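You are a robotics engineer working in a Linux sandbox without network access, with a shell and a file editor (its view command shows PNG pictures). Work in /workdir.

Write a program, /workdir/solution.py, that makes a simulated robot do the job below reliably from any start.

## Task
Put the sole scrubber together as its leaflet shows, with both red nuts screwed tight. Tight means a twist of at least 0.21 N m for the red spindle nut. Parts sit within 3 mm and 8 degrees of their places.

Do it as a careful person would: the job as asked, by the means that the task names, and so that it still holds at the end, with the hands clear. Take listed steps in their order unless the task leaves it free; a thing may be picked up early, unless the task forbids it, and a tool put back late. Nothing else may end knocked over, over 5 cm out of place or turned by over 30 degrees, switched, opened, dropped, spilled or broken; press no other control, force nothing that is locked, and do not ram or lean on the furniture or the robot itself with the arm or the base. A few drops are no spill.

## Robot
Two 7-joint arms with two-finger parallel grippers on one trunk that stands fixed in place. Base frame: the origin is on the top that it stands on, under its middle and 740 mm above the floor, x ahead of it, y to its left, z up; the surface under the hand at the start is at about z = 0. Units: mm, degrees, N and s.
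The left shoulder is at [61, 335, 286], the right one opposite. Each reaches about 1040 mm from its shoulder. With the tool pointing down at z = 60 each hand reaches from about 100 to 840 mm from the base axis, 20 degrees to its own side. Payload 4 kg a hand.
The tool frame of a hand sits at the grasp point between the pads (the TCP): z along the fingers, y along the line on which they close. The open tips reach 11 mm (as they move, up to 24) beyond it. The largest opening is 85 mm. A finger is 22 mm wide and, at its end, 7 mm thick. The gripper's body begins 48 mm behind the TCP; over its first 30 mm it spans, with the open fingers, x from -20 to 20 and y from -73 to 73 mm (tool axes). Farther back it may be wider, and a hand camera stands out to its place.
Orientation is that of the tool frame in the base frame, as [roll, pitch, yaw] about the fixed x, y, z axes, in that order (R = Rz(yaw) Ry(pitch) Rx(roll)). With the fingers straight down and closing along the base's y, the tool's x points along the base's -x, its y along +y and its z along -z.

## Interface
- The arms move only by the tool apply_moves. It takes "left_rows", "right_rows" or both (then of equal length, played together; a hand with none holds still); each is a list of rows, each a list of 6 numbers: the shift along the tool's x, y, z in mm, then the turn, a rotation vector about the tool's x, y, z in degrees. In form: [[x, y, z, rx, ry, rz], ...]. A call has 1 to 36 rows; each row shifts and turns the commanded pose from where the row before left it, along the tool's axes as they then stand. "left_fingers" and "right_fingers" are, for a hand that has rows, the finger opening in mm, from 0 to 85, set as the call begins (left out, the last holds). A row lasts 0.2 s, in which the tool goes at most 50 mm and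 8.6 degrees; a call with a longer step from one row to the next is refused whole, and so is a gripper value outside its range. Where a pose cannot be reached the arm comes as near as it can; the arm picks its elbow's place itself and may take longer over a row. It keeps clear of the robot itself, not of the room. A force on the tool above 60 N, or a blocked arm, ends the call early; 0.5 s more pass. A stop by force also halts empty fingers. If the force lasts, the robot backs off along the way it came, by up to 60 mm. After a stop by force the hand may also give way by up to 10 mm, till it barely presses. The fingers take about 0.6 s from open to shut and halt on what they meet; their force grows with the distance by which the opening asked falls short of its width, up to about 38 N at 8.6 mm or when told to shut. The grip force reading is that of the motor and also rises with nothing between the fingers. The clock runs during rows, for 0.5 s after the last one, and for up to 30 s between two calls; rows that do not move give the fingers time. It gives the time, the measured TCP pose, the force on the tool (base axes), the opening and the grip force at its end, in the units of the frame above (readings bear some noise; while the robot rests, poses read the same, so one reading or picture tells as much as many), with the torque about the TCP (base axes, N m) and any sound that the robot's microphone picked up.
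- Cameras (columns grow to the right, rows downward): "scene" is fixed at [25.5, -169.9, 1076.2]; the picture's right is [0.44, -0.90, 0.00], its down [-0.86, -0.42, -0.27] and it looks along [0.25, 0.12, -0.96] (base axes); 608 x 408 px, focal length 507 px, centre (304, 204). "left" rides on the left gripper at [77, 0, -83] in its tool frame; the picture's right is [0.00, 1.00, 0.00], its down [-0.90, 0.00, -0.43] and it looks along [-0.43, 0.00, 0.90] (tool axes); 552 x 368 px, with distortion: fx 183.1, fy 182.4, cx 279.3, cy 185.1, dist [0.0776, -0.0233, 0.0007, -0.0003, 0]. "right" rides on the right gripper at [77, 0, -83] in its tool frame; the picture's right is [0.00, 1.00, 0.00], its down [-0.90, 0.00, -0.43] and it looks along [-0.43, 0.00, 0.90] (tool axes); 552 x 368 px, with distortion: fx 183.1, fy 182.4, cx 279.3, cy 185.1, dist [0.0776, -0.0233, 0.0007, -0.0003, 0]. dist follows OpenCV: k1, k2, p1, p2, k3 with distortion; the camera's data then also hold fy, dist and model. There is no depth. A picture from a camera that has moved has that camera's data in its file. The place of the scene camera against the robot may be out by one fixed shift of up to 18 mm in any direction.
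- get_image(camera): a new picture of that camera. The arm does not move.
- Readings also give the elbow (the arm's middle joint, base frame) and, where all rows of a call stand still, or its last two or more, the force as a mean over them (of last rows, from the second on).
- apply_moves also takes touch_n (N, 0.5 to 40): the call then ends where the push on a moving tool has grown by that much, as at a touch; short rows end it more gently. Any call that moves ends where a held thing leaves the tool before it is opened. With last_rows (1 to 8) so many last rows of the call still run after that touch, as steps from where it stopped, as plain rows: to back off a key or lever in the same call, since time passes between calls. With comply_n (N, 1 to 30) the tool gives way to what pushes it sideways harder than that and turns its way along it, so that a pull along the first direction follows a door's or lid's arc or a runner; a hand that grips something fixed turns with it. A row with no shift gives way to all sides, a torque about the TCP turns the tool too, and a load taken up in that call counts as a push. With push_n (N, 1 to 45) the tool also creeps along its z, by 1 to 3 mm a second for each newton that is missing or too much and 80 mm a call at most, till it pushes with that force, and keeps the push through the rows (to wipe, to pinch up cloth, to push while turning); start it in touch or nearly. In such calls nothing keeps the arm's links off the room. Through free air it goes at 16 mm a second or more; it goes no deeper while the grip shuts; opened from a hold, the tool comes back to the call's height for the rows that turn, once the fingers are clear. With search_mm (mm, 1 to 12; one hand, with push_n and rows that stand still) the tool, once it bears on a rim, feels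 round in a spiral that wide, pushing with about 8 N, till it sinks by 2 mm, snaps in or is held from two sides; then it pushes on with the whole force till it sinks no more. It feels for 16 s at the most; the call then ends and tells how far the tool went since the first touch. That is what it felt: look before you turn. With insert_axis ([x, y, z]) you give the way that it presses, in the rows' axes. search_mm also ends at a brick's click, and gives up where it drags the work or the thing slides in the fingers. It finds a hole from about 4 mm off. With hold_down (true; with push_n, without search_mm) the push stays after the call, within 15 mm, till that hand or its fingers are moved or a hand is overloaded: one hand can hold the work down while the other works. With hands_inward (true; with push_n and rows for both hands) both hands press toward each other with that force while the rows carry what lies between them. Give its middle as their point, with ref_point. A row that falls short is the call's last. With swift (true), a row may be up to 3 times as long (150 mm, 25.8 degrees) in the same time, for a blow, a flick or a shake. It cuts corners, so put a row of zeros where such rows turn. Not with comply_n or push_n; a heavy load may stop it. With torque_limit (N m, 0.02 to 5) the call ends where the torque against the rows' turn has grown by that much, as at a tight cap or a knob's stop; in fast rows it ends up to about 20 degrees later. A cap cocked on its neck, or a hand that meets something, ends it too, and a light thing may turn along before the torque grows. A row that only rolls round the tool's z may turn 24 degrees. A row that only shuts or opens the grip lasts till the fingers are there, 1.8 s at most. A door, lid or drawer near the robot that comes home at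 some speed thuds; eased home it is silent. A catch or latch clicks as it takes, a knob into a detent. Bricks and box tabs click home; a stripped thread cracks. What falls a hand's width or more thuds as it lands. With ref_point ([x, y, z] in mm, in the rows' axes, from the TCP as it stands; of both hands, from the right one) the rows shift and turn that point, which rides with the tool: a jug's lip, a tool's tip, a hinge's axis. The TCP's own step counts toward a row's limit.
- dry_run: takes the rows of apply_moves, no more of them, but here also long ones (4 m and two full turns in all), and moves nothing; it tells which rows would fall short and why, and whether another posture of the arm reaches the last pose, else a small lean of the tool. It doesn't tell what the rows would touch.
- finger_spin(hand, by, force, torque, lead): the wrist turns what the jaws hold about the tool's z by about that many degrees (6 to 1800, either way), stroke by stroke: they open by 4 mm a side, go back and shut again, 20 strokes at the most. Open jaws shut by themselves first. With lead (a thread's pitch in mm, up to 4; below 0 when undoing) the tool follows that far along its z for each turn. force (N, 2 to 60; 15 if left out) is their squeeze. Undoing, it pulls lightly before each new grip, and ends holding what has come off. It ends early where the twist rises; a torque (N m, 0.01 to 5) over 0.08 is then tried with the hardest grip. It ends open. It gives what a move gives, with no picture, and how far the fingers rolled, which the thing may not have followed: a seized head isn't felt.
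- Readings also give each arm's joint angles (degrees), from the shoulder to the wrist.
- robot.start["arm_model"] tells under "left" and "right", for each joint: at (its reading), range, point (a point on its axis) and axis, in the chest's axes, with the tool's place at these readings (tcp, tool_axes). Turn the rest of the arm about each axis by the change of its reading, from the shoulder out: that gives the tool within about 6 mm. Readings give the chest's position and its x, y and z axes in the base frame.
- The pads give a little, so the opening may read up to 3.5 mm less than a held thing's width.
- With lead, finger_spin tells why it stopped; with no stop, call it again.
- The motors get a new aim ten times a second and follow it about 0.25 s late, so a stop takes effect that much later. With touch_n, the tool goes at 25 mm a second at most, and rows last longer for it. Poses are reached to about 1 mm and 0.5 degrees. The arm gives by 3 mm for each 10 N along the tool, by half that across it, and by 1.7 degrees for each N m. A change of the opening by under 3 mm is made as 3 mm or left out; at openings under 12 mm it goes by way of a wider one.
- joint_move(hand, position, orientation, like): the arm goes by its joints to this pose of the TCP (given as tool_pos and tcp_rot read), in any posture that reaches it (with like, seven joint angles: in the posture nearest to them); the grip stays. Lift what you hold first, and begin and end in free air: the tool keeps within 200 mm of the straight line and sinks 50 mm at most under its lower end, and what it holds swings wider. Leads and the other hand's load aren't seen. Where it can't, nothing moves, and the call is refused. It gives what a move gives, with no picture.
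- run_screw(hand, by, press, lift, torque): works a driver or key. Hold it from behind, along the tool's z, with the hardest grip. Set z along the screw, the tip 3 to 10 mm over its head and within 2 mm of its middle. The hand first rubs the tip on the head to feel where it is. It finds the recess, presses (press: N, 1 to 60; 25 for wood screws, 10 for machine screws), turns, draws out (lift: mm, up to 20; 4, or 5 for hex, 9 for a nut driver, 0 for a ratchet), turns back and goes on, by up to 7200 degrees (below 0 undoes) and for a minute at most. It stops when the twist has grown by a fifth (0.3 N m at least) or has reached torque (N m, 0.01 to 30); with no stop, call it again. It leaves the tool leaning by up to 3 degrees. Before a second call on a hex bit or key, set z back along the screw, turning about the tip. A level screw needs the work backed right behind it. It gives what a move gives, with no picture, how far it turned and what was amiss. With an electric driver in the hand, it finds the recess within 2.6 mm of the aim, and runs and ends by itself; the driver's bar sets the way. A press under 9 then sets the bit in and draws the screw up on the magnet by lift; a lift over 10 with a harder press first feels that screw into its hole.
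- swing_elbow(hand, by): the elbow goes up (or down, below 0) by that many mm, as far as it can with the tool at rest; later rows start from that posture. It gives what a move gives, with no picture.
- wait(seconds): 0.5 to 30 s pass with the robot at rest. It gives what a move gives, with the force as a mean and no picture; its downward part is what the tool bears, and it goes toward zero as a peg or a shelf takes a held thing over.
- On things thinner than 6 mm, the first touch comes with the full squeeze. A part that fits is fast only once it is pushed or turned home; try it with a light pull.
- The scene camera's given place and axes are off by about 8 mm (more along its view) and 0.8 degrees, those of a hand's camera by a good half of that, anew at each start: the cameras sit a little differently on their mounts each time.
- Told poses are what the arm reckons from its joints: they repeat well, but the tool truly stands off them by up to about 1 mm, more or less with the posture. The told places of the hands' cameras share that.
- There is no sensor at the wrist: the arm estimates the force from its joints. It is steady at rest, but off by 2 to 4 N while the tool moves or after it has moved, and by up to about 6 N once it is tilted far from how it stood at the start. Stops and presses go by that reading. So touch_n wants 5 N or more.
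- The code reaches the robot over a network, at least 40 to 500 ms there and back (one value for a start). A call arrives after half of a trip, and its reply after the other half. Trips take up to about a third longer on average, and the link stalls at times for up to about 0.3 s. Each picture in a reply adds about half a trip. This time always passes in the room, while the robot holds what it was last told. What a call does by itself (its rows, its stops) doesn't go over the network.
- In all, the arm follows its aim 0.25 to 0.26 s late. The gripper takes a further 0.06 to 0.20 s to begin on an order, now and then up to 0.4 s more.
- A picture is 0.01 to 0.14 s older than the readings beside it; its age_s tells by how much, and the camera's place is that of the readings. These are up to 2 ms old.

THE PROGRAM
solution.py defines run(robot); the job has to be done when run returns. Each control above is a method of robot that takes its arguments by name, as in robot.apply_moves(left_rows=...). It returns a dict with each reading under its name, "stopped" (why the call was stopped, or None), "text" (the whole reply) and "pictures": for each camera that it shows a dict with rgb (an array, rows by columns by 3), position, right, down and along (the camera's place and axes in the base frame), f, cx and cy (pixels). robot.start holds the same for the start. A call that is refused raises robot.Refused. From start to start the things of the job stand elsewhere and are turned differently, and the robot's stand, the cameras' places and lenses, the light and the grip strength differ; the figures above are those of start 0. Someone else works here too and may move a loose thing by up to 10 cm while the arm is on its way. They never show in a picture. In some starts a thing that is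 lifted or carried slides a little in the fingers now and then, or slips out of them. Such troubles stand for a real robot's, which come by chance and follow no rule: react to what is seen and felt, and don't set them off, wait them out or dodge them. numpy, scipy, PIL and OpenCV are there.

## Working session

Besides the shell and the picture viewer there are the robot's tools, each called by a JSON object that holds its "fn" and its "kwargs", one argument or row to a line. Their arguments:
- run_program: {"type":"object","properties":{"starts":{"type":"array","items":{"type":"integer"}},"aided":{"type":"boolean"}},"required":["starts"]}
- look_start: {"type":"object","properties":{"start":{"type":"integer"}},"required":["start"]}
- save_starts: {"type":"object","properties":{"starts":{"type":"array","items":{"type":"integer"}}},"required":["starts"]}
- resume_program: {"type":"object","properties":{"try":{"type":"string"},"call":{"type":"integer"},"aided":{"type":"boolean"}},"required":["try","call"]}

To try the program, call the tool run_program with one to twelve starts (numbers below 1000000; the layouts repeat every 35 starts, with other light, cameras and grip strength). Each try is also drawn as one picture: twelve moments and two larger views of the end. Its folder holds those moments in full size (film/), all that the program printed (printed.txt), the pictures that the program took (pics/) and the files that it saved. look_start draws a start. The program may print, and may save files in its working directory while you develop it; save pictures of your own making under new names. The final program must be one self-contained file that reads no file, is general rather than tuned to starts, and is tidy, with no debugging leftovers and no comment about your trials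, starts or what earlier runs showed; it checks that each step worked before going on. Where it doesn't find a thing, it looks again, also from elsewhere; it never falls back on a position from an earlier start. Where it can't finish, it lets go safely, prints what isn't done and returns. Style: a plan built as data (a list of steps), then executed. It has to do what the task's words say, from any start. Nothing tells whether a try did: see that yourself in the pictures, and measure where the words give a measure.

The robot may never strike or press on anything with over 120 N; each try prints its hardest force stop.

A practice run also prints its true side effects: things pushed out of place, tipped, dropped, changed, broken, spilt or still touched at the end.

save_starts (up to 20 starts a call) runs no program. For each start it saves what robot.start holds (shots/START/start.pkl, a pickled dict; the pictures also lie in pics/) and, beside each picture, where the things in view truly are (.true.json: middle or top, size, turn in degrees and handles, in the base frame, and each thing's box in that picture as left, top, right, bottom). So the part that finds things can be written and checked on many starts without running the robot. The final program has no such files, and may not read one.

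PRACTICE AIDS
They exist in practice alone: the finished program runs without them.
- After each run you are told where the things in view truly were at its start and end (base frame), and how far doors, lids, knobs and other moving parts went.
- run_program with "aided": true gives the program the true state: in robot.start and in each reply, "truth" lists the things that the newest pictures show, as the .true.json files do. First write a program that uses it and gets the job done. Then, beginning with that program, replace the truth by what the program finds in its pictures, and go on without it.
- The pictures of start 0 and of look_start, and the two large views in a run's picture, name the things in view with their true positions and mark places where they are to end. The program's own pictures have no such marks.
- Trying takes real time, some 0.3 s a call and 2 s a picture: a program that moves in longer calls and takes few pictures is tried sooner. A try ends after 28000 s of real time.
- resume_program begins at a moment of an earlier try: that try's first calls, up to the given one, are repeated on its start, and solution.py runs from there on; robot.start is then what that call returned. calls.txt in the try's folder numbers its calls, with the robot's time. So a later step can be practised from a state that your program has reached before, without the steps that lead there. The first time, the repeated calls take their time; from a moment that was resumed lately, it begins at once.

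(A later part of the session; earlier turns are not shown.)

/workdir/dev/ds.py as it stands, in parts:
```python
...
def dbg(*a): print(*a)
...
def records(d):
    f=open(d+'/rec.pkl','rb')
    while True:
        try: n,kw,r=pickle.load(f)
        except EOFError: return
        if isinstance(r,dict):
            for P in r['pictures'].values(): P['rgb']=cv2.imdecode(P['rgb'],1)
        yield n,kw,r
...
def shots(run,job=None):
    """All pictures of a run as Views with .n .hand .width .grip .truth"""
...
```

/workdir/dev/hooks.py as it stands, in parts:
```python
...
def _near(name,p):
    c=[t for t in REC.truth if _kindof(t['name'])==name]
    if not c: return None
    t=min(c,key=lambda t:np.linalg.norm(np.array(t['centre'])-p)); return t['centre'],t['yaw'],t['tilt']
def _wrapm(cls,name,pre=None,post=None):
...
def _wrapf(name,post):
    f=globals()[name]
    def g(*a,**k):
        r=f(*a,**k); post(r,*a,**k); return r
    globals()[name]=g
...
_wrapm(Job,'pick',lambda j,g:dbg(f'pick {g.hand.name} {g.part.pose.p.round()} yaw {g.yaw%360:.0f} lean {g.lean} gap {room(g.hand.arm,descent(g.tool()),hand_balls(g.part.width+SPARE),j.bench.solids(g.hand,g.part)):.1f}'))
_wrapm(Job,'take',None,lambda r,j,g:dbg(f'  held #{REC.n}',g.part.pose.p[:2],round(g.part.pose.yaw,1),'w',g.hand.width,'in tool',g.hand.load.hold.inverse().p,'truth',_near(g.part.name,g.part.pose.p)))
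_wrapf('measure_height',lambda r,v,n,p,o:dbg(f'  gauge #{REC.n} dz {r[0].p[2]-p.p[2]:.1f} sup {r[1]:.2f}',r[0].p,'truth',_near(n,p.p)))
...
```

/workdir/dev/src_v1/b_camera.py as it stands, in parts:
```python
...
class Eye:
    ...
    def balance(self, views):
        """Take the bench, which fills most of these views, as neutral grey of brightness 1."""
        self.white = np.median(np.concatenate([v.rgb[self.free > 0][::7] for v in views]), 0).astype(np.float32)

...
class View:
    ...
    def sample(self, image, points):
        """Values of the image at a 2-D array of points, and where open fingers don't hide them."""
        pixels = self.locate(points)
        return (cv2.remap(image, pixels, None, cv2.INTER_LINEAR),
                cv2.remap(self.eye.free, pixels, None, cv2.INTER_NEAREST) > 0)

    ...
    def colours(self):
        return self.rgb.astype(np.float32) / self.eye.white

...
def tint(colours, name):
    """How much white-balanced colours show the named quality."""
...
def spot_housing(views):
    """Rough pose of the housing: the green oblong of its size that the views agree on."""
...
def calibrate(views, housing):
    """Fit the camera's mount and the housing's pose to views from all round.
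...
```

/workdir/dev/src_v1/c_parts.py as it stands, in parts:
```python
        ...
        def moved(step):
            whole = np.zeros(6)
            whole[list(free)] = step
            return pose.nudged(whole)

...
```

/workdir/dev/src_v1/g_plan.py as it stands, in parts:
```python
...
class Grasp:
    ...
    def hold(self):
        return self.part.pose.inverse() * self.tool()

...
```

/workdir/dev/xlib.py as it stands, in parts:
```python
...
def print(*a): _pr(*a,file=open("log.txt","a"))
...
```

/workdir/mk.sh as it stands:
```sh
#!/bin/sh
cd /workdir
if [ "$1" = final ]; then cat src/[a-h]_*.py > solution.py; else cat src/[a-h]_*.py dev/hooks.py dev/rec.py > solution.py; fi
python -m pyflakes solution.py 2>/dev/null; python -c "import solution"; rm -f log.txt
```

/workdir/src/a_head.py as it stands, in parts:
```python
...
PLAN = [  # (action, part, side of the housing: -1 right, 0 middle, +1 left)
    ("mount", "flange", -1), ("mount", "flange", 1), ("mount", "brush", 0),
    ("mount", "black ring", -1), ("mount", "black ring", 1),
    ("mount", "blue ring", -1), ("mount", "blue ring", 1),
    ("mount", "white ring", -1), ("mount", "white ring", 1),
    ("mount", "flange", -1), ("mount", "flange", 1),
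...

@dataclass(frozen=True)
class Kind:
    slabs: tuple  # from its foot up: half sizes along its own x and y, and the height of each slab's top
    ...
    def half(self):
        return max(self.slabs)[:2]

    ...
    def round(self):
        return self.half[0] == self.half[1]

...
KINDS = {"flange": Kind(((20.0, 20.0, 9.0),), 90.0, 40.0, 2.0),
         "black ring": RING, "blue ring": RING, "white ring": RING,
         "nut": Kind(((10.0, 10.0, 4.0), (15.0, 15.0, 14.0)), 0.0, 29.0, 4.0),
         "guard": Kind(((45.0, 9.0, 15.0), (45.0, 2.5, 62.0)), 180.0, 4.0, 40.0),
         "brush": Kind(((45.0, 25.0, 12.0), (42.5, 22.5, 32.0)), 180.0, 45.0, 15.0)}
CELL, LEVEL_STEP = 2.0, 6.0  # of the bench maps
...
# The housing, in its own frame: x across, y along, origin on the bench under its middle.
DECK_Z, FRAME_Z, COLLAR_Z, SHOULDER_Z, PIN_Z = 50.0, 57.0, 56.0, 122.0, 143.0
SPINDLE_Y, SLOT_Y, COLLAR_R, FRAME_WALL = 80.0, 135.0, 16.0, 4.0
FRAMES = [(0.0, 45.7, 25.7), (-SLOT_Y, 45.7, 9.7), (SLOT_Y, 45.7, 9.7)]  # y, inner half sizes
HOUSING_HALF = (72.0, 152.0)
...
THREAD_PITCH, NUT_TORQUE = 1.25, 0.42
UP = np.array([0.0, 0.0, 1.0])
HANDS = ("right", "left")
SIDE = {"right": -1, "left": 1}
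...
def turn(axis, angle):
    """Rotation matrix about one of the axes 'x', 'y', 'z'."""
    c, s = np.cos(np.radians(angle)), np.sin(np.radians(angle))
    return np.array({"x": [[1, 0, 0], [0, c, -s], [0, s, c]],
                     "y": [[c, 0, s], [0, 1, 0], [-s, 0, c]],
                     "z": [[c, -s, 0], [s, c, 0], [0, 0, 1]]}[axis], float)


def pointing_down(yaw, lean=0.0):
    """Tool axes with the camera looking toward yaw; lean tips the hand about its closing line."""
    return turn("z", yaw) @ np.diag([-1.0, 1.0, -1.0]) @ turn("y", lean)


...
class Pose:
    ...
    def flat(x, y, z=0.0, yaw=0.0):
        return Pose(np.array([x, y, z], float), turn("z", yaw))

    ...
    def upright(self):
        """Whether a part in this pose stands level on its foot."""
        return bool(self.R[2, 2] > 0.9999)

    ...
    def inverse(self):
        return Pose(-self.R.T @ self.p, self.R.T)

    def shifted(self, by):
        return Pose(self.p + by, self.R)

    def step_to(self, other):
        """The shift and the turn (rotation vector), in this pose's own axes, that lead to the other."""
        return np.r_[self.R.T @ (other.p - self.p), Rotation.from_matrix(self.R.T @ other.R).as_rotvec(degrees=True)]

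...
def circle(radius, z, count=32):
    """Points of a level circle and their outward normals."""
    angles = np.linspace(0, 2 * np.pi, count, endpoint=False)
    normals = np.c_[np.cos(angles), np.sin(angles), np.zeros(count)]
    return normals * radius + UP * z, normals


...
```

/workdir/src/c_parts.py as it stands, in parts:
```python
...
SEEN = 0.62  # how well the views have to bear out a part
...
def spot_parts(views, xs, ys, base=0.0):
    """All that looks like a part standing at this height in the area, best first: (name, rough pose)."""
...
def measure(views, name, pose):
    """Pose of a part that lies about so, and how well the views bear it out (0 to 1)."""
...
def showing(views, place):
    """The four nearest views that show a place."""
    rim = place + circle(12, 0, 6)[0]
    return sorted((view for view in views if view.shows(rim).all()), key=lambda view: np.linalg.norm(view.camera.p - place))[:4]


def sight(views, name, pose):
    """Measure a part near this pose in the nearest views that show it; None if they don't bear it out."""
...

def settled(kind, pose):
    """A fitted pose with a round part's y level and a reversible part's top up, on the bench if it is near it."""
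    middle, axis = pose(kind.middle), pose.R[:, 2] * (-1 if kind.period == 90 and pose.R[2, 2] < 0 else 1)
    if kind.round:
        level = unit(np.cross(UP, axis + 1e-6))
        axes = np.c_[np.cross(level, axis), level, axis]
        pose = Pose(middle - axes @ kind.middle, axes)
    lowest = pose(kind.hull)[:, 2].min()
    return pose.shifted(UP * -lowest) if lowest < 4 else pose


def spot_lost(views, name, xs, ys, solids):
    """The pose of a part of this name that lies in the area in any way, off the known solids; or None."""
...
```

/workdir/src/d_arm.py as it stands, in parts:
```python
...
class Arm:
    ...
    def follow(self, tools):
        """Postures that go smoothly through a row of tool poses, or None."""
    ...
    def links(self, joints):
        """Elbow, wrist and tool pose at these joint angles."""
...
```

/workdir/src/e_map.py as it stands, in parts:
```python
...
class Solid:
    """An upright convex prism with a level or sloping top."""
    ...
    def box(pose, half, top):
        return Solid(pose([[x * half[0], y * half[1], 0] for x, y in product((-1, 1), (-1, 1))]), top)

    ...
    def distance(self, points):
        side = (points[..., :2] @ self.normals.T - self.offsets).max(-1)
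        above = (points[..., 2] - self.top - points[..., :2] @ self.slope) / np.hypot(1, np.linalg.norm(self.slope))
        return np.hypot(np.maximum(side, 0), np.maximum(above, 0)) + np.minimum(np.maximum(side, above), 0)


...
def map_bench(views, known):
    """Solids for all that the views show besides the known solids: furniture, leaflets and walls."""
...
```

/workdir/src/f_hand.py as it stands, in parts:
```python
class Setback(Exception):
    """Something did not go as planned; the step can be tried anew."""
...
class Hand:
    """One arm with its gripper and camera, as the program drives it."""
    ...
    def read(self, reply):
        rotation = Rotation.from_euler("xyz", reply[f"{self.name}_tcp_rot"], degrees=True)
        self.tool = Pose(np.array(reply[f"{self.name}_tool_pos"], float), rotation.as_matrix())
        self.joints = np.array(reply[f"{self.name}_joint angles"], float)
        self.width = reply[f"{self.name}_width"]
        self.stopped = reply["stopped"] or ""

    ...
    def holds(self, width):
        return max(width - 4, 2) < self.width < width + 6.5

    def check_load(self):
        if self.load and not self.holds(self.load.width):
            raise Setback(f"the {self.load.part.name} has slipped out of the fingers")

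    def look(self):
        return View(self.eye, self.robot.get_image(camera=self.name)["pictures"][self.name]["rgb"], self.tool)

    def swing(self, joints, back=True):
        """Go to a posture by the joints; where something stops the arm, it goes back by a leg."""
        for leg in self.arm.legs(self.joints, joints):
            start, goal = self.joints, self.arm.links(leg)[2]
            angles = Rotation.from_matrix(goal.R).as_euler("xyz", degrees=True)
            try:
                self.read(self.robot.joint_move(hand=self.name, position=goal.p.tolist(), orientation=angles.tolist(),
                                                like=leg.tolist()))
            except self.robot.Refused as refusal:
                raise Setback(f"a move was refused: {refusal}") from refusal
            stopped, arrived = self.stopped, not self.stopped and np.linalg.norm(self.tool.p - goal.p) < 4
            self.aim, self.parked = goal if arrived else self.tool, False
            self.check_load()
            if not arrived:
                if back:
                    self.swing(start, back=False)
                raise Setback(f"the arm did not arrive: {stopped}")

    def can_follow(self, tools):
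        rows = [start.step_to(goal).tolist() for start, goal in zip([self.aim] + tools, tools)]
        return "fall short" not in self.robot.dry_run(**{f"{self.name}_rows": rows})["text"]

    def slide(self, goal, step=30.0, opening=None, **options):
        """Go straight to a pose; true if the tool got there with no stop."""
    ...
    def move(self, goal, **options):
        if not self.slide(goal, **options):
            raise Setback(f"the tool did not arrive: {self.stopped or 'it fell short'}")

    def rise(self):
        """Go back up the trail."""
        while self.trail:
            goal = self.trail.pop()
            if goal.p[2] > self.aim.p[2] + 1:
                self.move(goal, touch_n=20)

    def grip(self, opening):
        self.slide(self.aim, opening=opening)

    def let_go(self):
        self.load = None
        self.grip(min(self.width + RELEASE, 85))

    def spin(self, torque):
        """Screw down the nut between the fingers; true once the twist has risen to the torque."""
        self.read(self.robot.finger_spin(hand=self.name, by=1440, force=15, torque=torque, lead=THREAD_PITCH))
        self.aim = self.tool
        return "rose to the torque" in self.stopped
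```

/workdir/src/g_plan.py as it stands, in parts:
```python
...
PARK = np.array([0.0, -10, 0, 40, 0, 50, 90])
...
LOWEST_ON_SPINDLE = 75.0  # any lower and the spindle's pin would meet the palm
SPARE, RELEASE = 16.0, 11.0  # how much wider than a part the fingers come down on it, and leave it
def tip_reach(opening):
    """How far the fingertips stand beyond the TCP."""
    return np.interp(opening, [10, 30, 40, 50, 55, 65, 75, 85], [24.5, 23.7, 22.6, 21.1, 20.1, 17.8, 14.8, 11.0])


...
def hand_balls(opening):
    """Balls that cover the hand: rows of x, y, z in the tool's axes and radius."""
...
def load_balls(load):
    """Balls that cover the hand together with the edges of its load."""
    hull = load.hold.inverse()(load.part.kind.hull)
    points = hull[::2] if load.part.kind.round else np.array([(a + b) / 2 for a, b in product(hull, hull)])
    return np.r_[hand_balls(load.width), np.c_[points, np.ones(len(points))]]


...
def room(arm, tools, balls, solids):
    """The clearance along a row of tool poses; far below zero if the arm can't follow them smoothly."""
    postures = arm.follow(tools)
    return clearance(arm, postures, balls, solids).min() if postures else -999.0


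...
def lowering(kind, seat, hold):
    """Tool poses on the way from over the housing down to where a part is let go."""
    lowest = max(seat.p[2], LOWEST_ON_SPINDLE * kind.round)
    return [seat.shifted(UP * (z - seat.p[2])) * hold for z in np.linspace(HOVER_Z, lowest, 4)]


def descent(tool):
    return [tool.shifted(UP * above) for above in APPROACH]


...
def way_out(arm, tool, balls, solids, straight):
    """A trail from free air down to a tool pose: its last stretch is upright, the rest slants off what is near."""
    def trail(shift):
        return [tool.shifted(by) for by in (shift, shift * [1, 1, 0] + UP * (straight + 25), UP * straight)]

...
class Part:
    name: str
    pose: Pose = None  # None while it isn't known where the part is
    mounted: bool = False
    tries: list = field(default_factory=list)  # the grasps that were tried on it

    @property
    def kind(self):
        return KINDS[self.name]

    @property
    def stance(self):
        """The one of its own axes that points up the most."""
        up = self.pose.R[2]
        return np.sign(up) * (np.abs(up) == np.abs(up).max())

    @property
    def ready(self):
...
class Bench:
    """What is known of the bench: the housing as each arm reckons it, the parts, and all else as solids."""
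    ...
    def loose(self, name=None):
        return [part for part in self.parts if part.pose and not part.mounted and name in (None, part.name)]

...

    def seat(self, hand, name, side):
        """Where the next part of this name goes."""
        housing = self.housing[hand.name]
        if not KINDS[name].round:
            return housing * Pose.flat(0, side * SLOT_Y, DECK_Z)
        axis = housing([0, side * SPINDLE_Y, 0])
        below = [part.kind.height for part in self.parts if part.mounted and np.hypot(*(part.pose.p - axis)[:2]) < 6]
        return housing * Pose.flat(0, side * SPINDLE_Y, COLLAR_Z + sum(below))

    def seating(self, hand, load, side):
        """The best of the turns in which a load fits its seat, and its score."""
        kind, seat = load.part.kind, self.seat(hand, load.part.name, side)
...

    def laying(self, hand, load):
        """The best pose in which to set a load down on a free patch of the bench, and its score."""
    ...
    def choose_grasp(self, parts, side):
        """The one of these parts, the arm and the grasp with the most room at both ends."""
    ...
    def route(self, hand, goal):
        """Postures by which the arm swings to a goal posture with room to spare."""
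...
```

```bash
cd /workdir; cp -r src dev/src_bak1; python - <<'E'
def sub(f,a,b,n=1):
    s=open(f).read(); assert s.count(a)>=1,(f,a); assert n!=1 or s.count(a)==1,(f,a,s.count(a)); open(f,'w').write(s.replace(a,b))
sub('src/a_head.py','DECK_Z, FRAME_Z, COLLAR_Z, SHOULDER_Z, PIN_Z = 50.0, 57.0, 56.0, 122.0, 143.0\n',
'''DECK_Z, FRAME_Z, COLLAR_Z, SHOULDER_Z, PIN_Z = 50.0, 57.0, 56.0, 122.0, 143.0
THREAD_Z = 135.0  # of a nut's foot as it takes the thread
''')
sub('src/c_parts.py','''def settled(kind, pose):''','''def on_seat(views, name, seat):
    """Whether the views show a part of this name on this seat."""
    kind = KINDS[name]
    if kind.period != 90:
        pose, support = measure(views, name, seat)
        return support > 0.5 and np.abs(seat.step_to(pose)).max() < 6
    circles = seat([circle(radius, kind.height)[0] for radius in (11.5, kind.half[0] - 4)])
    hub, rim = np.median(np.concatenate([view.sample(view.colours(), circles)[0] for view in views], 1), 1)
    if tint(hub, "orange") < 0.1:
        return name == "flange" and tint(hub, "light") > 0.5
    return name == ("blue ring" if tint(rim, "blue") > 0.35 else "white ring" if tint(rim, "light") > 0.5 else "black ring")


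def settled(kind, pose):''')
sub('src/f_hand.py','''    def check_load(self):
        if self.load and not self.holds(self.load.width):
            raise Setback(f"the {self.load.part.name} has slipped out of the fingers")
''','''    def check_load(self, since):
        """Make sure that the fingers still have what they had at that place."""
        if self.load and not self.holds(self.load.width):
            part, self.load = self.load.part, None
            part.lose(since)
            raise Slip(f"the {part.name} has slipped out of the fingers")
''')
sub('src/f_hand.py','''@dataclass
class Load:''','''class Slip(Setback):
    """A part has left the fingers."""


@dataclass
class Load:''')
sub('src/f_hand.py','''            self.aim, self.parked = goal if arrived else self.tool, False
            self.check_load()''','''            self.aim, self.parked = goal if arrived else self.tool, False
            self.check_load(self.arm.links(start)[2].p)''')
sub('src/f_hand.py','''        self.check_load()
        return arrived''','''        self.check_load(start.p)
        return arrived''')
sub('src/g_plan.py','''    tries: list = field(default_factory=list)  # the grasps that were tried on it
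''','''    tries: list = field(default_factory=list)  # the grasps that were tried on it
    lost_at: np.ndarray = None  # where it went missing, till it has been looked for

    def lose(self, place):
        self.pose, self.lost_at = None, place
''')
sub('src/g_plan.py','''        return housing * Pose.flat(0, side * SPINDLE_Y, COLLAR_Z + sum(below))''',
'''        return housing * Pose.flat(0, side * SPINDLE_Y, THREAD_Z if name == "nut" else COLLAR_Z + sum(below))''')
E
cat > src/h_job.py <<'E'
# ---------------------------------------------------------------- the job

SURVEY = [  # x, y (outward), z, yaw (outward), lean: views that cover an arm's half of the bench
    (420, 200, 300, 10, 0), (520, 300, 320, 20, -10), (480, 290, 280, 90, -15), (310, 290, 270, 95, -20),
    (330, 300, 270, 165, -20), (340, 150, 270, 180, 0), (210, 90, 270, 180, -10), (250, 100, 270, 265, -15)]
ROUND_THE_HOUSING = [  # ahead, aside, z, yaw: views for the calibration
    (35, 0, 235, 270), (30, -60, 205, 180), (30, 60, 205, 180), (35, 0, 235, 90), (30, 60, 205, 5), (30, -60, 205, 5)]
SEARCH_PLACES = np.array(list(product((230.0, 500.0), (0.0, -300.0, 300.0), [0.0])))  # they cover the bench
PECKS = {  # for round parts and others: shifts along a part's x and y, and turns, tried where it doesn't go in
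    True: [(0, 0, 0), (1, 0, 0), (-1, 0, 0), (0, 1, 0), (0, -1, 0), (0, 0, 6), (0, 0, -6), (1.2, 1.2, 0),
           (-1.2, 1.2, 0), (-1.2, -1.2, 0), (1.2, -1.2, 0), (0, 0, 12), (0, 0, -12)],
    False: [(0, 0, 0), (1, 0, 0), (-1, 0, 0), (0, 1, 0), (0, -1, 0), (1, 1, 0), (-1, 1, 0), (-1, -1, 0), (1, -1, 0),
            (0, 0, 1.2), (0, 0, -1.2), (2, 0, 0), (-2, 0, 0)]}
ATTEMPTS = 8


def area(middle, reach):
    """The x and y of the cells of a map round a place."""
    return [np.arange(centre - half, centre + half, CELL) for centre, half in zip(middle, np.broadcast_to(reach, 2))]


class Job:
    def __init__(self, robot):
        self.hands = [Hand(robot, name) for name in HANDS]
        self.bench = Bench(self.hands)

    # ---- moving about

    def park(self, hand):
        if not hand.parked:
            hand.rise()
            for joints in self.bench.route(hand, PARK):
                hand.swing(joints)
            hand.parked = True

    def travel(self, hand, tools):
        """Swing the hand through free air to the first of these poses, ready to go on down through the others."""
        postures = hand.arm.follow(tools)
        if not postures:
            raise Setback("a pose is out of reach")
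        hand.rise()
        for other in self.hands:
            if other is not hand:
                self.park(other)
        for joints in self.bench.route(hand, postures[0]):
            hand.swing(joints)
        if tools[1:] and not hand.can_follow(tools[1:]):
            raise Setback("the arm can't go down there")
        hand.trail = tools[:-1]

    def tour(self, hand, tools):
        """Pictures from those of the poses that the hand gets to."""
        views = []
        for tool in tools:
            with suppress(Setback):
                self.travel(hand, [tool])
                views.append(hand.look())
        return views

    def nearest_hand(self, place):
        return min(self.hands, key=lambda hand: np.linalg.norm(hand.arm.shoulder - place) + 150 * hand.parked)

    # ---- looking

    def overview(self, hand, lift=0):
        side = SIDE[hand.name]
        return self.tour(hand, [Pose(np.array([x, side * y, z + lift]), pointing_down(side * yaw, lean))
                                for x, y, z, yaw, lean in SURVEY])

    def circle_housing(self, hand, housing):
        side = SIDE[hand.name]
        return self.tour(hand, [Pose((housing * Pose.flat(0, 0, 0, side * yaw))([ahead, side * aside, z]),
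                                     pointing_down(housing.yaw + side * yaw)) for ahead, aside, z, yaw in ROUND_THE_HOUSING])

    def look_round(self, place):
        """Pictures of a place from several sides."""
        hand = self.nearest_hand(place)
        solids, tools = self.bench.solids(hand), []
        for quarter in range(0, 360, 90):
            options = [Pose(turn("z", quarter + yaw) @ [-back, 0, z] + place * [1, 1, 0], pointing_down(quarter + yaw, lean))
                       for z, lean, back, yaw in product((200, 260), (0, -20, 20), (-30, 40, 120), (0, -30, 30))]
            tools += [tool for tool in options if room(hand.arm, [tool], hand_balls(85), solids) > 25][:1]
        hand.rise()
        hand.grip(85)
        return self.tour(hand, tools)

    def survey(self):
        """Calibrate both cameras, and find the housing, the parts and all that is in the way."""
        bench, views, housing = self.bench, [], None
        for hand in self.hands:
            wide = self.overview(hand)
            hand.eye.balance(wide)
            housing = housing or spot_housing(wide) or spot_housing(self.overview(hand, lift=60))
            if not housing:
                raise Setback("the housing was not found")
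            close = self.circle_housing(hand, housing)
            housing, misfit = calibrate(close, housing) if len(close) > 3 else (None, np.inf)
            if misfit > 0.7:
                raise Setback("the views of the housing do not agree")
            bench.housing[hand.name] = housing
            views += wide + close
        self.update(views, *area((380, 0), (400, 620)))
        bench.others = map_bench(views, bench.solids(self.hands[0]))

    def update(self, views, xs, ys):
        """Bring the places of the loose parts in an area up to date; true if any lies elsewhere than thought."""
        bench, news, changed = self.bench, [], False
        fixed = bench.others + [Solid.box(bench.housing[HANDS[0]], HOUSING_HALF, FRAME_Z)]
        unseen = [part for part in bench.parts if not part.mounted]
        for name, rough in spot_parts(views, xs, ys):
            pose = min(solid.distance(rough.p) for solid in fixed) > -8 and sight(views, name, rough)
            same = [part for part in bench.loose(name) if pose and np.linalg.norm(part.pose.p - pose.p) < 15]
            unseen = [part for part in unseen if part not in same]
            if pose and not same:
                news.append((name, pose))

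        def may_be_at(part, pose):
            if not part.pose:
                return len(views) > 1
            return (np.linalg.norm(part.pose.p - pose.p) < 140 and showing(views, part.pose(part.kind.middle))
                    and not sight(views, part.name, part.pose))

        for name, pose in news:
            part = next((part for part in unseen if part.name == name and may_be_at(part, pose)), None)
            if part:
                part.pose, part.tries, changed = pose, [], True
                unseen.remove(part)
        return changed

    def search(self, part):
        """Look for a part, however it lies: round the place where it went missing, then farther off."""
        last, part.lost_at = part.lost_at, None
        places = SEARCH_PLACES if last is None else [last, *sorted(SEARCH_PLACES, key=lambda p: np.linalg.norm(p - last))]
        for place in places:
            views, solids = self.look_round(place), self.bench.solids(self.hands[0])
            part.pose = spot_lost(views, part.name, *area(place, 240), solids) if views else None
            if part.pose and not part.ready:
                near = self.look_round(part.pose.p)
                part.pose = near and spot_lost(near, part.name, *area(part.pose.p, 80), solids) or part.pose
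            if part.pose:
                self.update(views, *area(place, 240))
                return

    # ---- handling

    def confirm(self, grasp):
        """Measure the part from where the hand is, and make sure that nothing round it has been moved."""
        part, view = grasp.part, grasp.hand.look()
        pose = sight([view], part.name, part.pose)
        if not pose:
            part.lose(part.pose.p)
            raise Setback(f"the {part.name} was not seen where it lay")
        part.pose = pose
        if self.update([view], *area(pose.p, 160)):
            raise Setback("a part has been moved")

    @staticmethod
    def take(grasp):
        """Shut the fingers on the part, and see how it sits between them."""
        hand, part, load = grasp.hand, grasp.part, grasp.load()
        hand.grip(0)
        if not hand.holds(load.width):
            hand.grip(load.width + SPARE)
            part.lose(part.pose.p)
            raise Setback(f"the fingers did not close well on the {part.name}")
        pose = hand.tool * load.hold.inverse()
        if part.ready:
            closing = hand.tool.R[:, 1]  # the pads bring it to the middle of this line, and square it
            centred = part.pose.p + closing * (closing @ (pose.p - part.pose.p))
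            pose = Pose.flat(*centred[:2], 0, (part.pose if part.kind.round else pose).yaw)
        if part.ready and part.kind.round:
            seen, support = measure([hand.look()], part.name, pose)
            pose = seen if support > SEEN and np.linalg.norm(seen.p - pose.p) < 6 else pose
        part.pose, hand.load = pose, Load(part, pose.inverse() * hand.tool, load.width)

    def pick(self, grasp):
        """Take a part and lift it into free air."""
        hand, part = grasp.hand, grasp.part
        opening, solids = part.width + SPARE, self.bench.solids(hand, part)
        part.tries.append(grasp)
        self.travel(hand, way_out(hand.arm, grasp.tool(), hand_balls(opening), solids, 50) + [grasp.tool()])
        self.confirm(grasp)
        for tool in hand.trail[1:]:
            hand.move(tool, opening=opening, touch_n=12)
        self.confirm(grasp)
        hand.move(grasp.tool(), step=5, touch_n=8)
        self.take(grasp)
        hand.trail = way_out(hand.arm, hand.aim, load_balls(hand.load), solids, 10)
        hand.rise()

    def set_down(self, hand):
        """Lay what the hand holds on a free patch of the bench."""
        part, pose = hand.load.part, self.bench.laying(hand, hand.load)[0]
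        if not pose:
            raise Setback(f"there is no room to lay the {part.name} down")
        tool = pose * hand.load.hold
        self.travel(hand, descent(tool))
        hand.move(tool.shifted(UP * 20), touch_n=10)
        hand.slide(tool.shifted(UP * -4), step=2, touch_n=6)
        hand.let_go()
        part.pose, part.tries = pose, []
        hand.rise()

    @staticmethod
    def insert(hand, seat):
        """Lower the load into its seat, feeling round where it lands on an edge, and let it go."""
        def tool(z, peck):
            return seat * Pose.flat(peck[0], peck[1], z - seat.p[2], peck[2]) * hand.load.hold

        kind = hand.load.part.kind
        ledge = FRAME_Z if not kind.round else SHOULDER_Z if kind.period else PIN_Z  # where it may catch
        lowest = max(seat.p[2], LOWEST_ON_SPINDLE * kind.round)
        hand.move(tool((PIN_Z if kind.round else FRAME_Z) + 12, (0, 0, 0)), touch_n=12)
        for peck in PECKS[kind.round]:
            if any(peck):
                hand.move(tool(hand.foot + 3, peck), touch_n=15)
            hand.slide(tool(lowest - 3 * (lowest == seat.p[2]), peck), step=1.0 + kind.round, touch_n=5 + kind.round)
            if hand.foot < min(lowest + 9, ledge - 2):
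                return hand.let_go()
        raise Setback("the part does not go into its seat")

    def fetch(self, name, side):
        """Pick up a part of this name; one that has fallen over is first stood upright. Returns the hand."""
        for _ in range(4):
            for part in self.bench.parts:
                if not part.pose and (part.lost_at is not None or part.name == name and not self.bench.loose(name)):
                    self.search(part)
            grasp = self.bench.choose_grasp(self.bench.loose(name), side)
            if not grasp:
                raise Setback(f"no {name} was found within reach")
            ready = grasp.part.ready
            self.pick(grasp)
            if ready:
                return grasp.hand
            self.set_down(grasp.hand)
        raise Setback(f"the {name} does not stand upright")

    def mount(self, name, side):
        hand = self.fetch(name, side)
        part, seat = hand.load.part, self.bench.seating(hand, hand.load, side)[0]
        if not seat:
            raise Setback(f"the {name} can't be set in as it is held")
        self.travel(hand, lowering(part.kind, seat, hand.load.hold))
        del hand.trail[1:]
        with suppress(Slip):  # it may have dropped into its seat
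            self.insert(hand, seat)
        part.lose(seat.p)
        hand.rise()
        if not on_seat([hand.look()], name, seat):
            views = self.look_round(seat.p)
            if not views or not on_seat(views, name, seat):
                raise Setback(f"the {name} is not in its seat")
        part.pose, part.mounted = seat, True

    def tighten(self, name, side):
        """Spin the nut down until the twist has twice risen to the torque."""
        hand = self.nearest_hand(self.bench.seat(self.hands[0], name, side).p)
        kind, seat = KINDS[name], self.bench.seat(hand, name, side)
        offset = seat.p - hand.arm.shoulder
        tool = Pose(seat.p + UP * (kind.floor + tip_reach(kind.width)),
                    pointing_down(np.degrees(np.arctan2(offset[1], offset[0])) + 180))
        self.travel(hand, [tool.shifted(UP * 50), tool])
        hand.grip(kind.width + SPARE)
        hand.move(tool, step=5, touch_n=8)
        stops = 0
        for _ in range(8):
            stops = stops + 1 if hand.spin(NUT_TORQUE) else 0
            if stops == 2:
                break
        hand.trail = [hand.aim.shifted(UP * 55)]
        hand.rise()
        if stops < 2:
            raise Setback("the nut does not come tight")

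    def recover(self):
        """Get into free air, and lay down what is still held."""
        for hand in self.hands:
            hand.rise()
            if hand.load:
                self.set_down(hand)

    def attempt(self, action, *details):
        """Carry out one step, anew after each setback; returns what kept it from being done, if anything."""
        trouble = None
        for _ in range(ATTEMPTS):
            try:
                self.recover()
                return getattr(self, action)(*details)
            except Setback as setback:
                trouble = setback
        return trouble


def run(robot):
    job = Job(robot)
    steps = [("survey",)] + PLAN
    for index, step in enumerate(steps):
        trouble = job.attempt(*step)
        if trouble:
            print(f"Stopped, as {trouble}. Not done: {steps[index:]}")
            break
    else:
        print("The sole scrubber is put together and both nuts are tight.")
    for hand in job.hands:
        job.attempt("park", hand)
E
```

```text
(no output)
```

```bash
cd /workdir; python - <<'E'
exec(open('dev/ds.py').read())
for d in sorted(glob.glob('runs/020_start*')):
    for i,(n,kw,r) in enumerate(records(d)):
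        if n=='finger_spin':
            h=kw['hand']; print(d[9:],i,h,r['clock'],r[h+'_tool_pos'],r[h+'_force'],r[h+'_width'],np.round(r[h+'_joint angles']),[l[:170] for l in r['text'].split('\n') if ':' not in l[:25] or 'roll' in l][:2],[t['centre'] for t in r.get('truth',[]) if 'nut' in t['name']])
E
```

```text
start11 381 left 863.6 [428.1, -99.4, 159.7] [0.0, -0.5, 0.1] 44.4 [ 26.  51. -50.  72.  40.  74. 164.] ['fingers rolled: 910.0'] [[441.0, 364.0, 7.0], [428.0, -100.0, 139.0]]
start11 382 left 935.3 [428.5, -99.5, 156.7] [1.0, -1.2, -0.7] 44.0 [ 25.  52. -52.  72.  40.  74. 164.] ['fingers rolled: 900.0'] [[441.0, 364.0, 7.0], [428.0, -100.0, 136.0]]
start11 383 left 984.0 [428.3, -99.1, 155.4] [-0.7, -1.6, -3.0] 44.0 [ 41.  43. -15.  73.  12.  65.  24.] ['fingers rolled: 372.0'] [[441.0, 364.0, 7.0], [428.0, -100.0, 135.0]]
start11 384 left 995.9 [428.4, -98.8, 155.2] [0.6, -0.7, -1.3] 43.2 [ 41.  43. -16.  73.  12.  66.  26.] ['fingers rolled: 1.0'] [[441.0, 364.0, 7.0], [428.0, -100.0, 135.0]]
start11 415 left 1132.7 [428.0, 60.8, 158.7] [1.5, -1.9, 0.0] 44.8 [  0.  44. -63.  96.  44.  67. 171.] ['fingers rolled: 930.0'] [[428.0, 60.0, 139.0], [428.0, -100.0, 135.0]]
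start11 416 left 1192.4 [428.5, 60.1, 158.4] [-0.3, -3.0, -0.3] 44.4 [ -1.  46. -65.  96.  45.  68. 170.] ['fingers rolled: 720.0'] [[428.0, 60.0, 137.0], [428.0, -100.0, 135.0]]
start11 417 left 1255.0 [428.0, 60.1, 157.3] [2.2, -1.8, 0.4] 44.0 [ 19.  32. -26.  97.  18.  55.  37.] ['fingers rolled: 552.0'] [[428.0, 60.0, 135.0], [428.0, -100.0, 135.0]]
start11 418 left 1300.7 [428.2, 60.6, 157.3] [1.6, -1.1, -1.1] 43.2 [ 19.  32. -27.  96.  18.  56.  44.] ['fingers rolled: 368.0'] [[428.0, 60.0, 135.0], [428.0, -100.0, 135.0]]
start14 414 left 957.6 [427.6, -99.9, 160.6] [1.0, -0.2, 1.2] 44.8 [ 26.  51. -51.  72.  40.  74. 164.] ['fingers rolled: 910.0'] [[263.0, 32.0, 7.0], [428.0, -100.0, 139.0]]
start14 415 left 1030.0 [427.9, -99.8, 158.0] [-0.4, 0.0, 0.7] 44.5 [ 25.  52. -52.  73.  40.  73. 163.] ['fingers rolled: 900.0'] [[263.0, 32.0, 7.0], [428.0, -100.0, 136.0]]
start14 416 left 1091.3 [427.9, -99.9, 156.1] [0.0, -0.8, 0.9] 44.5 [ 32.  47. -35.  73.  26.  68.  93.] ['fingers rolled: 428.0'] [[263.0, 32.0, 7.0], [428.0, -100.0, 135.0]]
start14 417 left 1122.9 [427.8, -100.0, 155.9] [1.3, 0.0, 0.4] 44.5 [46. 42. -7. 74.  5. 64. -7.] ['fingers rolled: 57.0'] [[263.0, 32.0, 7.0], [428.0, -100.0, 135.0]]
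start14 418 left 1163.2 [427.3, -100.4, 156.0] [-0.5, -0.3, 0.5] 44.5 [ 34.  45. -30.  73.  22.  67.  72.] ['fingers rolled: 259.0'] [[263.0, 32.0, 7.0], [428.0, -100.0, 135.0]]
start14 451 right 1286.4 [428.5, 59.7, 159.6] [-0.3, 1.9, -0.8] 44.8 [  70.   43.   44.   81.  -32.   68. -175.] ['fingers rolled: 920.0'] [[428.0, 60.0, 139.0], [428.0, -100.0, 135.0]]
start14 452 right 1346.5 [428.8, 60.2, 157.8] [-0.5, 1.0, -0.9] 44.8 [  71.   43.   44.   81.  -31.   68. -176.] ['fingers rolled: 720.0'] [[428.0, 60.0, 137.0], [428.0, -100.0, 135.0]]
start14 453 right 1400.8 [428.3, 60.2, 156.0] [0.0, -0.5, -2.0] 44.5 [  70.   42.   41.   82.  -29.   66. -168.] ['fingers rolled: 500.0'] [[428.0, 60.0, 135.0], [428.0, -100.0, 135.0]]
start14 454 right 1460.0 [427.8, 60.5, 156.3] [-1.0, 0.1, -2.2] 44.0 [ 54.  38.  13.  81.  -9.  62. -83.] ['fingers rolled: 236.0'] [[428.0, 60.0, 135.0], [428.0, -100.0, 135.0]]
start14 455 right 1483.9 [428.1, 60.0, 155.5] [0.3, -1.4, -2.4] 44.5 [  65.   41.   33.   82.  -23.   65. -152.] ['fingers rolled: 78.0'] [[428.0, 60.0, 135.0], [428.0, -100.0, 135.0]]
start4 365 right 885.9 [428.2, -100.0, 160.5] [0.1, -2.4, -0.6] 44.7 [  77.   45.   76.  103.  -47.   71. -175.] ['fingers rolled: 940.0'] [[428.0, -100.0, 139.0], [181.0, -326.0, 7.0]]
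start4 366 right 945.2 [427.4, -100.8, 158.3] [-0.5, -1.5, -1.6] 44.7 [  76.   44.   74.  103.  -46.   70. -175.] ['fingers rolled: 720.0'] [[428.0, -100.0, 137.0], [181.0, -326.0, 7.0]]
start4 367 right 999.5 [428.1, -100.1, 156.8] [0.7, -0.9, -2.5] 45.1 [  72.   39.   65.  103.  -40.   64. -152.] ['fingers rolled: 500.0'] [[428.0, -100.0, 135.0], [181.0, -326.0, 7.0]]
start4 368 right 1011.1 [428.2, -100.1, 156.6] [0.2, -1.6, -1.7] 44.1 [  73.   39.   65.  103.  -40.   64. -154.] ['fingers rolled: 1.0'] [[428.0, -100.0, 135.0], [181.0, -326.0, 7.0]]
start4 402 left 1147.7 [427.8, 60.1, 159.8] [1.1, 0.4, 1.3] 44.7 [ -0.  45. -63.  96.  43.  67. 172.] ['fingers rolled: 930.0'] [[428.0, -100.0, 135.0], [428.0, 60.0, 139.0]]
start4 403 left 1207.2 [428.0, 59.6, 158.2] [1.5, 1.6, -0.7] 44.7 [ -1.  46. -65.  96.  45.  68. 170.] ['fingers rolled: 720.0'] [[428.0, -100.0, 135.0], [428.0, 60.0, 137.0]]
start4 404 left 1260.1 [427.1, 59.9, 157.5] [1.5, 1.7, 2.4] 44.3 [  6.  39. -49.  96.  33.  62. 119.] ['fingers rolled: 501.0'] [[428.0, -100.0, 135.0], [428.0, 60.0, 135.0]]
start4 405 left 1271.7 [427.1, 59.9, 157.1] [2.9, 2.2, 1.6] 44.1 [  6.  39. -49.  96.  33.  61. 120.] ['fingers rolled: 0.0'] [[428.0, -100.0, 135.0], [428.0, 60.0, 135.0]]
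start8 428 right 1090.1 [378.2, -250.3, 160.7] [0.0, 0.1, -1.0] 44.8 [  72.   53.  102.  122.  -53.   79. -175.] ['fingers rolled: 960.0'] [[378.0, -250.0, 139.0], [79.0, -410.0, 7.0]]
start8 429 right 1150.9 [378.7, -250.4, 157.4] [0.1, -1.0, 0.2] 44.8 [  71.   52.  100.  122.  -53.   78. -176.] ['fingers rolled: 720.0'] [[378.0, -250.0, 136.0], [79.0, -410.0, 7.0]]
start8 430 right 1204.9 [378.5, -250.0, 156.2] [1.2, -0.7, -0.7] 45.2 [  69.   32.   79.  122.  -38.   58. -122.] ['fingers rolled: 501.0'] [[378.0, -250.0, 135.0], [79.0, -410.0, 7.0]]
start8 431 right 1236.3 [379.5, -250.8, 156.4] [-0.2, -0.2, -0.8] 43.2 [ 49.  18.  44. 122. -17.  46. -38.] ['fingers rolled: 57.0'] [[378.0, -250.0, 135.0], [79.0, -410.0, 7.0]]
```

```bash
cd /workdir; cat > dev/sub.py <<'E'
def sub(f,a,b,n=1):
    s=open(f).read(); assert s.count(a)>=1,(f,a); assert n!=1 or s.count(a)==1,(f,a,s.count(a)); open(f,'w').write(s.replace(a,b))
E
python - <<'E'
exec(open('dev/sub.py').read())
sub('src/g_plan.py','''        axis = housing([0, side * SPINDLE_Y, 0])
        below = [part.kind.height for part in self.parts if part.mounted and np.hypot(*(part.pose.p - axis)[:2]) < 6]
        return housing * Pose.flat(0, side * SPINDLE_Y, THREAD_Z if name == "nut" else COLLAR_Z + sum(below))''',
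'''        top = COLLAR_Z + sum(part.kind.height for part in self.stack(side))
        return housing * Pose.flat(0, side * SPINDLE_Y, THREAD_Z if name == "nut" else top)''')
sub('src/g_plan.py','''    def seat(self, hand, name, side):''','''    def stack(self, side):
        """The parts on one spindle, from the bottom up."""
        axis = self.housing[HANDS[0]]([0, side * SPINDLE_Y, 0])
        return sorted((part for part in self.parts if part.mounted and np.hypot(*(part.pose.p - axis)[:2]) < 6),
                      key=lambda part: part.pose.p[2])

    def seat(self, hand, name, side):''')
s=open('src/h_job.py').read(); a=s.index('    def tighten('); b=s.index('    def recover(')
s=s[:a]+'''    def tighten(self, name, side):
        """Spin the nut down until it bears on the stack and the twist has twice risen to the torque."""
        *stack, nut = self.bench.stack(side)
        hand, stops = self.nearest_hand(nut.pose.p), 0
        axis, reach = self.bench.seat(hand, name, side).p, nut.kind.floor + tip_reach(nut.width)
        x, y, _ = axis - hand.arm.shoulder
        tool = Pose(np.append(axis[:2], nut.pose.p[2] + reach), pointing_down(np.degrees(np.arctan2(y, x)) + 180))
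        self.travel(hand, [tool.shifted(UP * 50), tool])
        hand.grip(nut.width + SPARE)
        hand.move(tool, step=5, touch_n=8)
        for _ in range(8):
            stops = stops + 1 if hand.spin(NUT_TORQUE) else 0
            if stops == 2:
                break
        nut.pose = nut.pose.shifted(UP * (hand.tool.p[2] - tool.p[2]))
        hand.trail = [hand.aim.shifted(UP * 55)]
        hand.rise()
        if stops < 2 or nut.pose.p[2] > stack[-1].pose.p[2] + stack[-1].kind.height + 4.5:
            raise Setback("the nut does not come tight on its stack")

'''+s[b:]
open('src/h_job.py','w').write(s)
s=open('dev/hooks.py').read()
import re
s=re.sub(r"_wrapm\(Job,'search',.*\n_wrapm\(Job,'search_all'.*\n","""_wrapm(Job,'search',lambda j,p:(setattr(REC,'last',p.lost_at),dbg(f'#{REC.n} search',p.name,p.lost_at)),lambda r,j,p:dbg(f'#{REC.n}  found',p.pose and (p.pose(p.kind.middle),p.pose.R[2],p.pose.R[:,0]),'truth',p.pose and _near(p.name,p.pose.p)))
_wrapm(Job,'look_round',lambda j,p:dbg(f'#{REC.n} look_round',p))
_wrapf('on_seat',lambda r,v,n,s:r or dbg(f'!! #{REC.n} NOT ON SEAT',n,len(v)))
""",s)
s=re.sub(r"_wrapf\('measure_height'.*\n","",s)
s=s.replace("lambda r,j,g:dbg(f'  held","lambda r,g:dbg(f'  held")
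s=re.sub(r"_wrapm\(Job,'insert'.*\n.*\n","""_wrapm(Job,'insert',lambda h,seat:(setattr(REC,'n0',REC.n),setattr(REC,'seat',seat)),
       lambda r,h,seat:dbg('  in: calls',REC.n-REC.n0,'foot %.1f'%REC.foot,'seat',seat.p,round(seat.yaw),'truth',_near(REC.name,seat.p)))
_wrapm(Hand,'let_go',lambda h:(setattr(REC,'foot',h.foot),setattr(REC,'name',h.load.part.name)))
""",s)
open('dev/hooks.py','w').write(s)
E
./mk.sh; cat > dev/t_seat.py <<'E'
exec(open('dev/ds.py').read())
import re
R={}
for d in sorted(glob.glob('runs/020_start*')):
    run=d[5:]; job,V=shots(run); byn={v.n:v for v in V}; b=job.bench
    L=open(d+'/log.txt').read(); steps=re.findall(r'== #(\d+) t=\S+ (\w+) (.*) (-?\d)\n',L)
    for (n0,a,name,side),(n1,a1,name1,side1) in zip(steps,steps[1:]):
        if a!='mount' or (a1,name1,side1)==(a,name,side) or int(n1) not in byn: continue
        v=byn[int(n1)]; h=[x for x in job.hands if x.name==v.hand][0]; side=int(side); seat=b.seat(h,name,side)
        R.setdefault((name,'pos'),[]).append(on_seat([v],name,seat))
        p=b.loose(name)[0]; p.pose,p.mounted=seat,True
        for n2 in {'flange':['black ring','nut'],'black ring':['blue ring','flange'],'blue ring':['white ring'],'white ring':['flange','guard'],'brush':['guard']}.get(name,[]):
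            R.setdefault((n2,'neg'),[]).append(on_seat([v],n2,b.seat(h,n2,side or 1)))
for k in sorted(R): print(k,sum(R[k]),len(R[k]))
E
python dev/t_seat.py
```

```text
('black ring', 'neg') 0 39
('black ring', 'pos') 23 23
('blue ring', 'neg') 0 23
('blue ring', 'pos') 22 22
('brush', 'pos') 12 12
('flange', 'neg') 0 45
('flange', 'pos') 39 39
('guard', 'neg') 0 34
('guard', 'pos') 8 9
('nut', 'neg') 0 39
('nut', 'pos') 7 7
('white ring', 'neg') 0 22
('white ring', 'pos') 22 22
```

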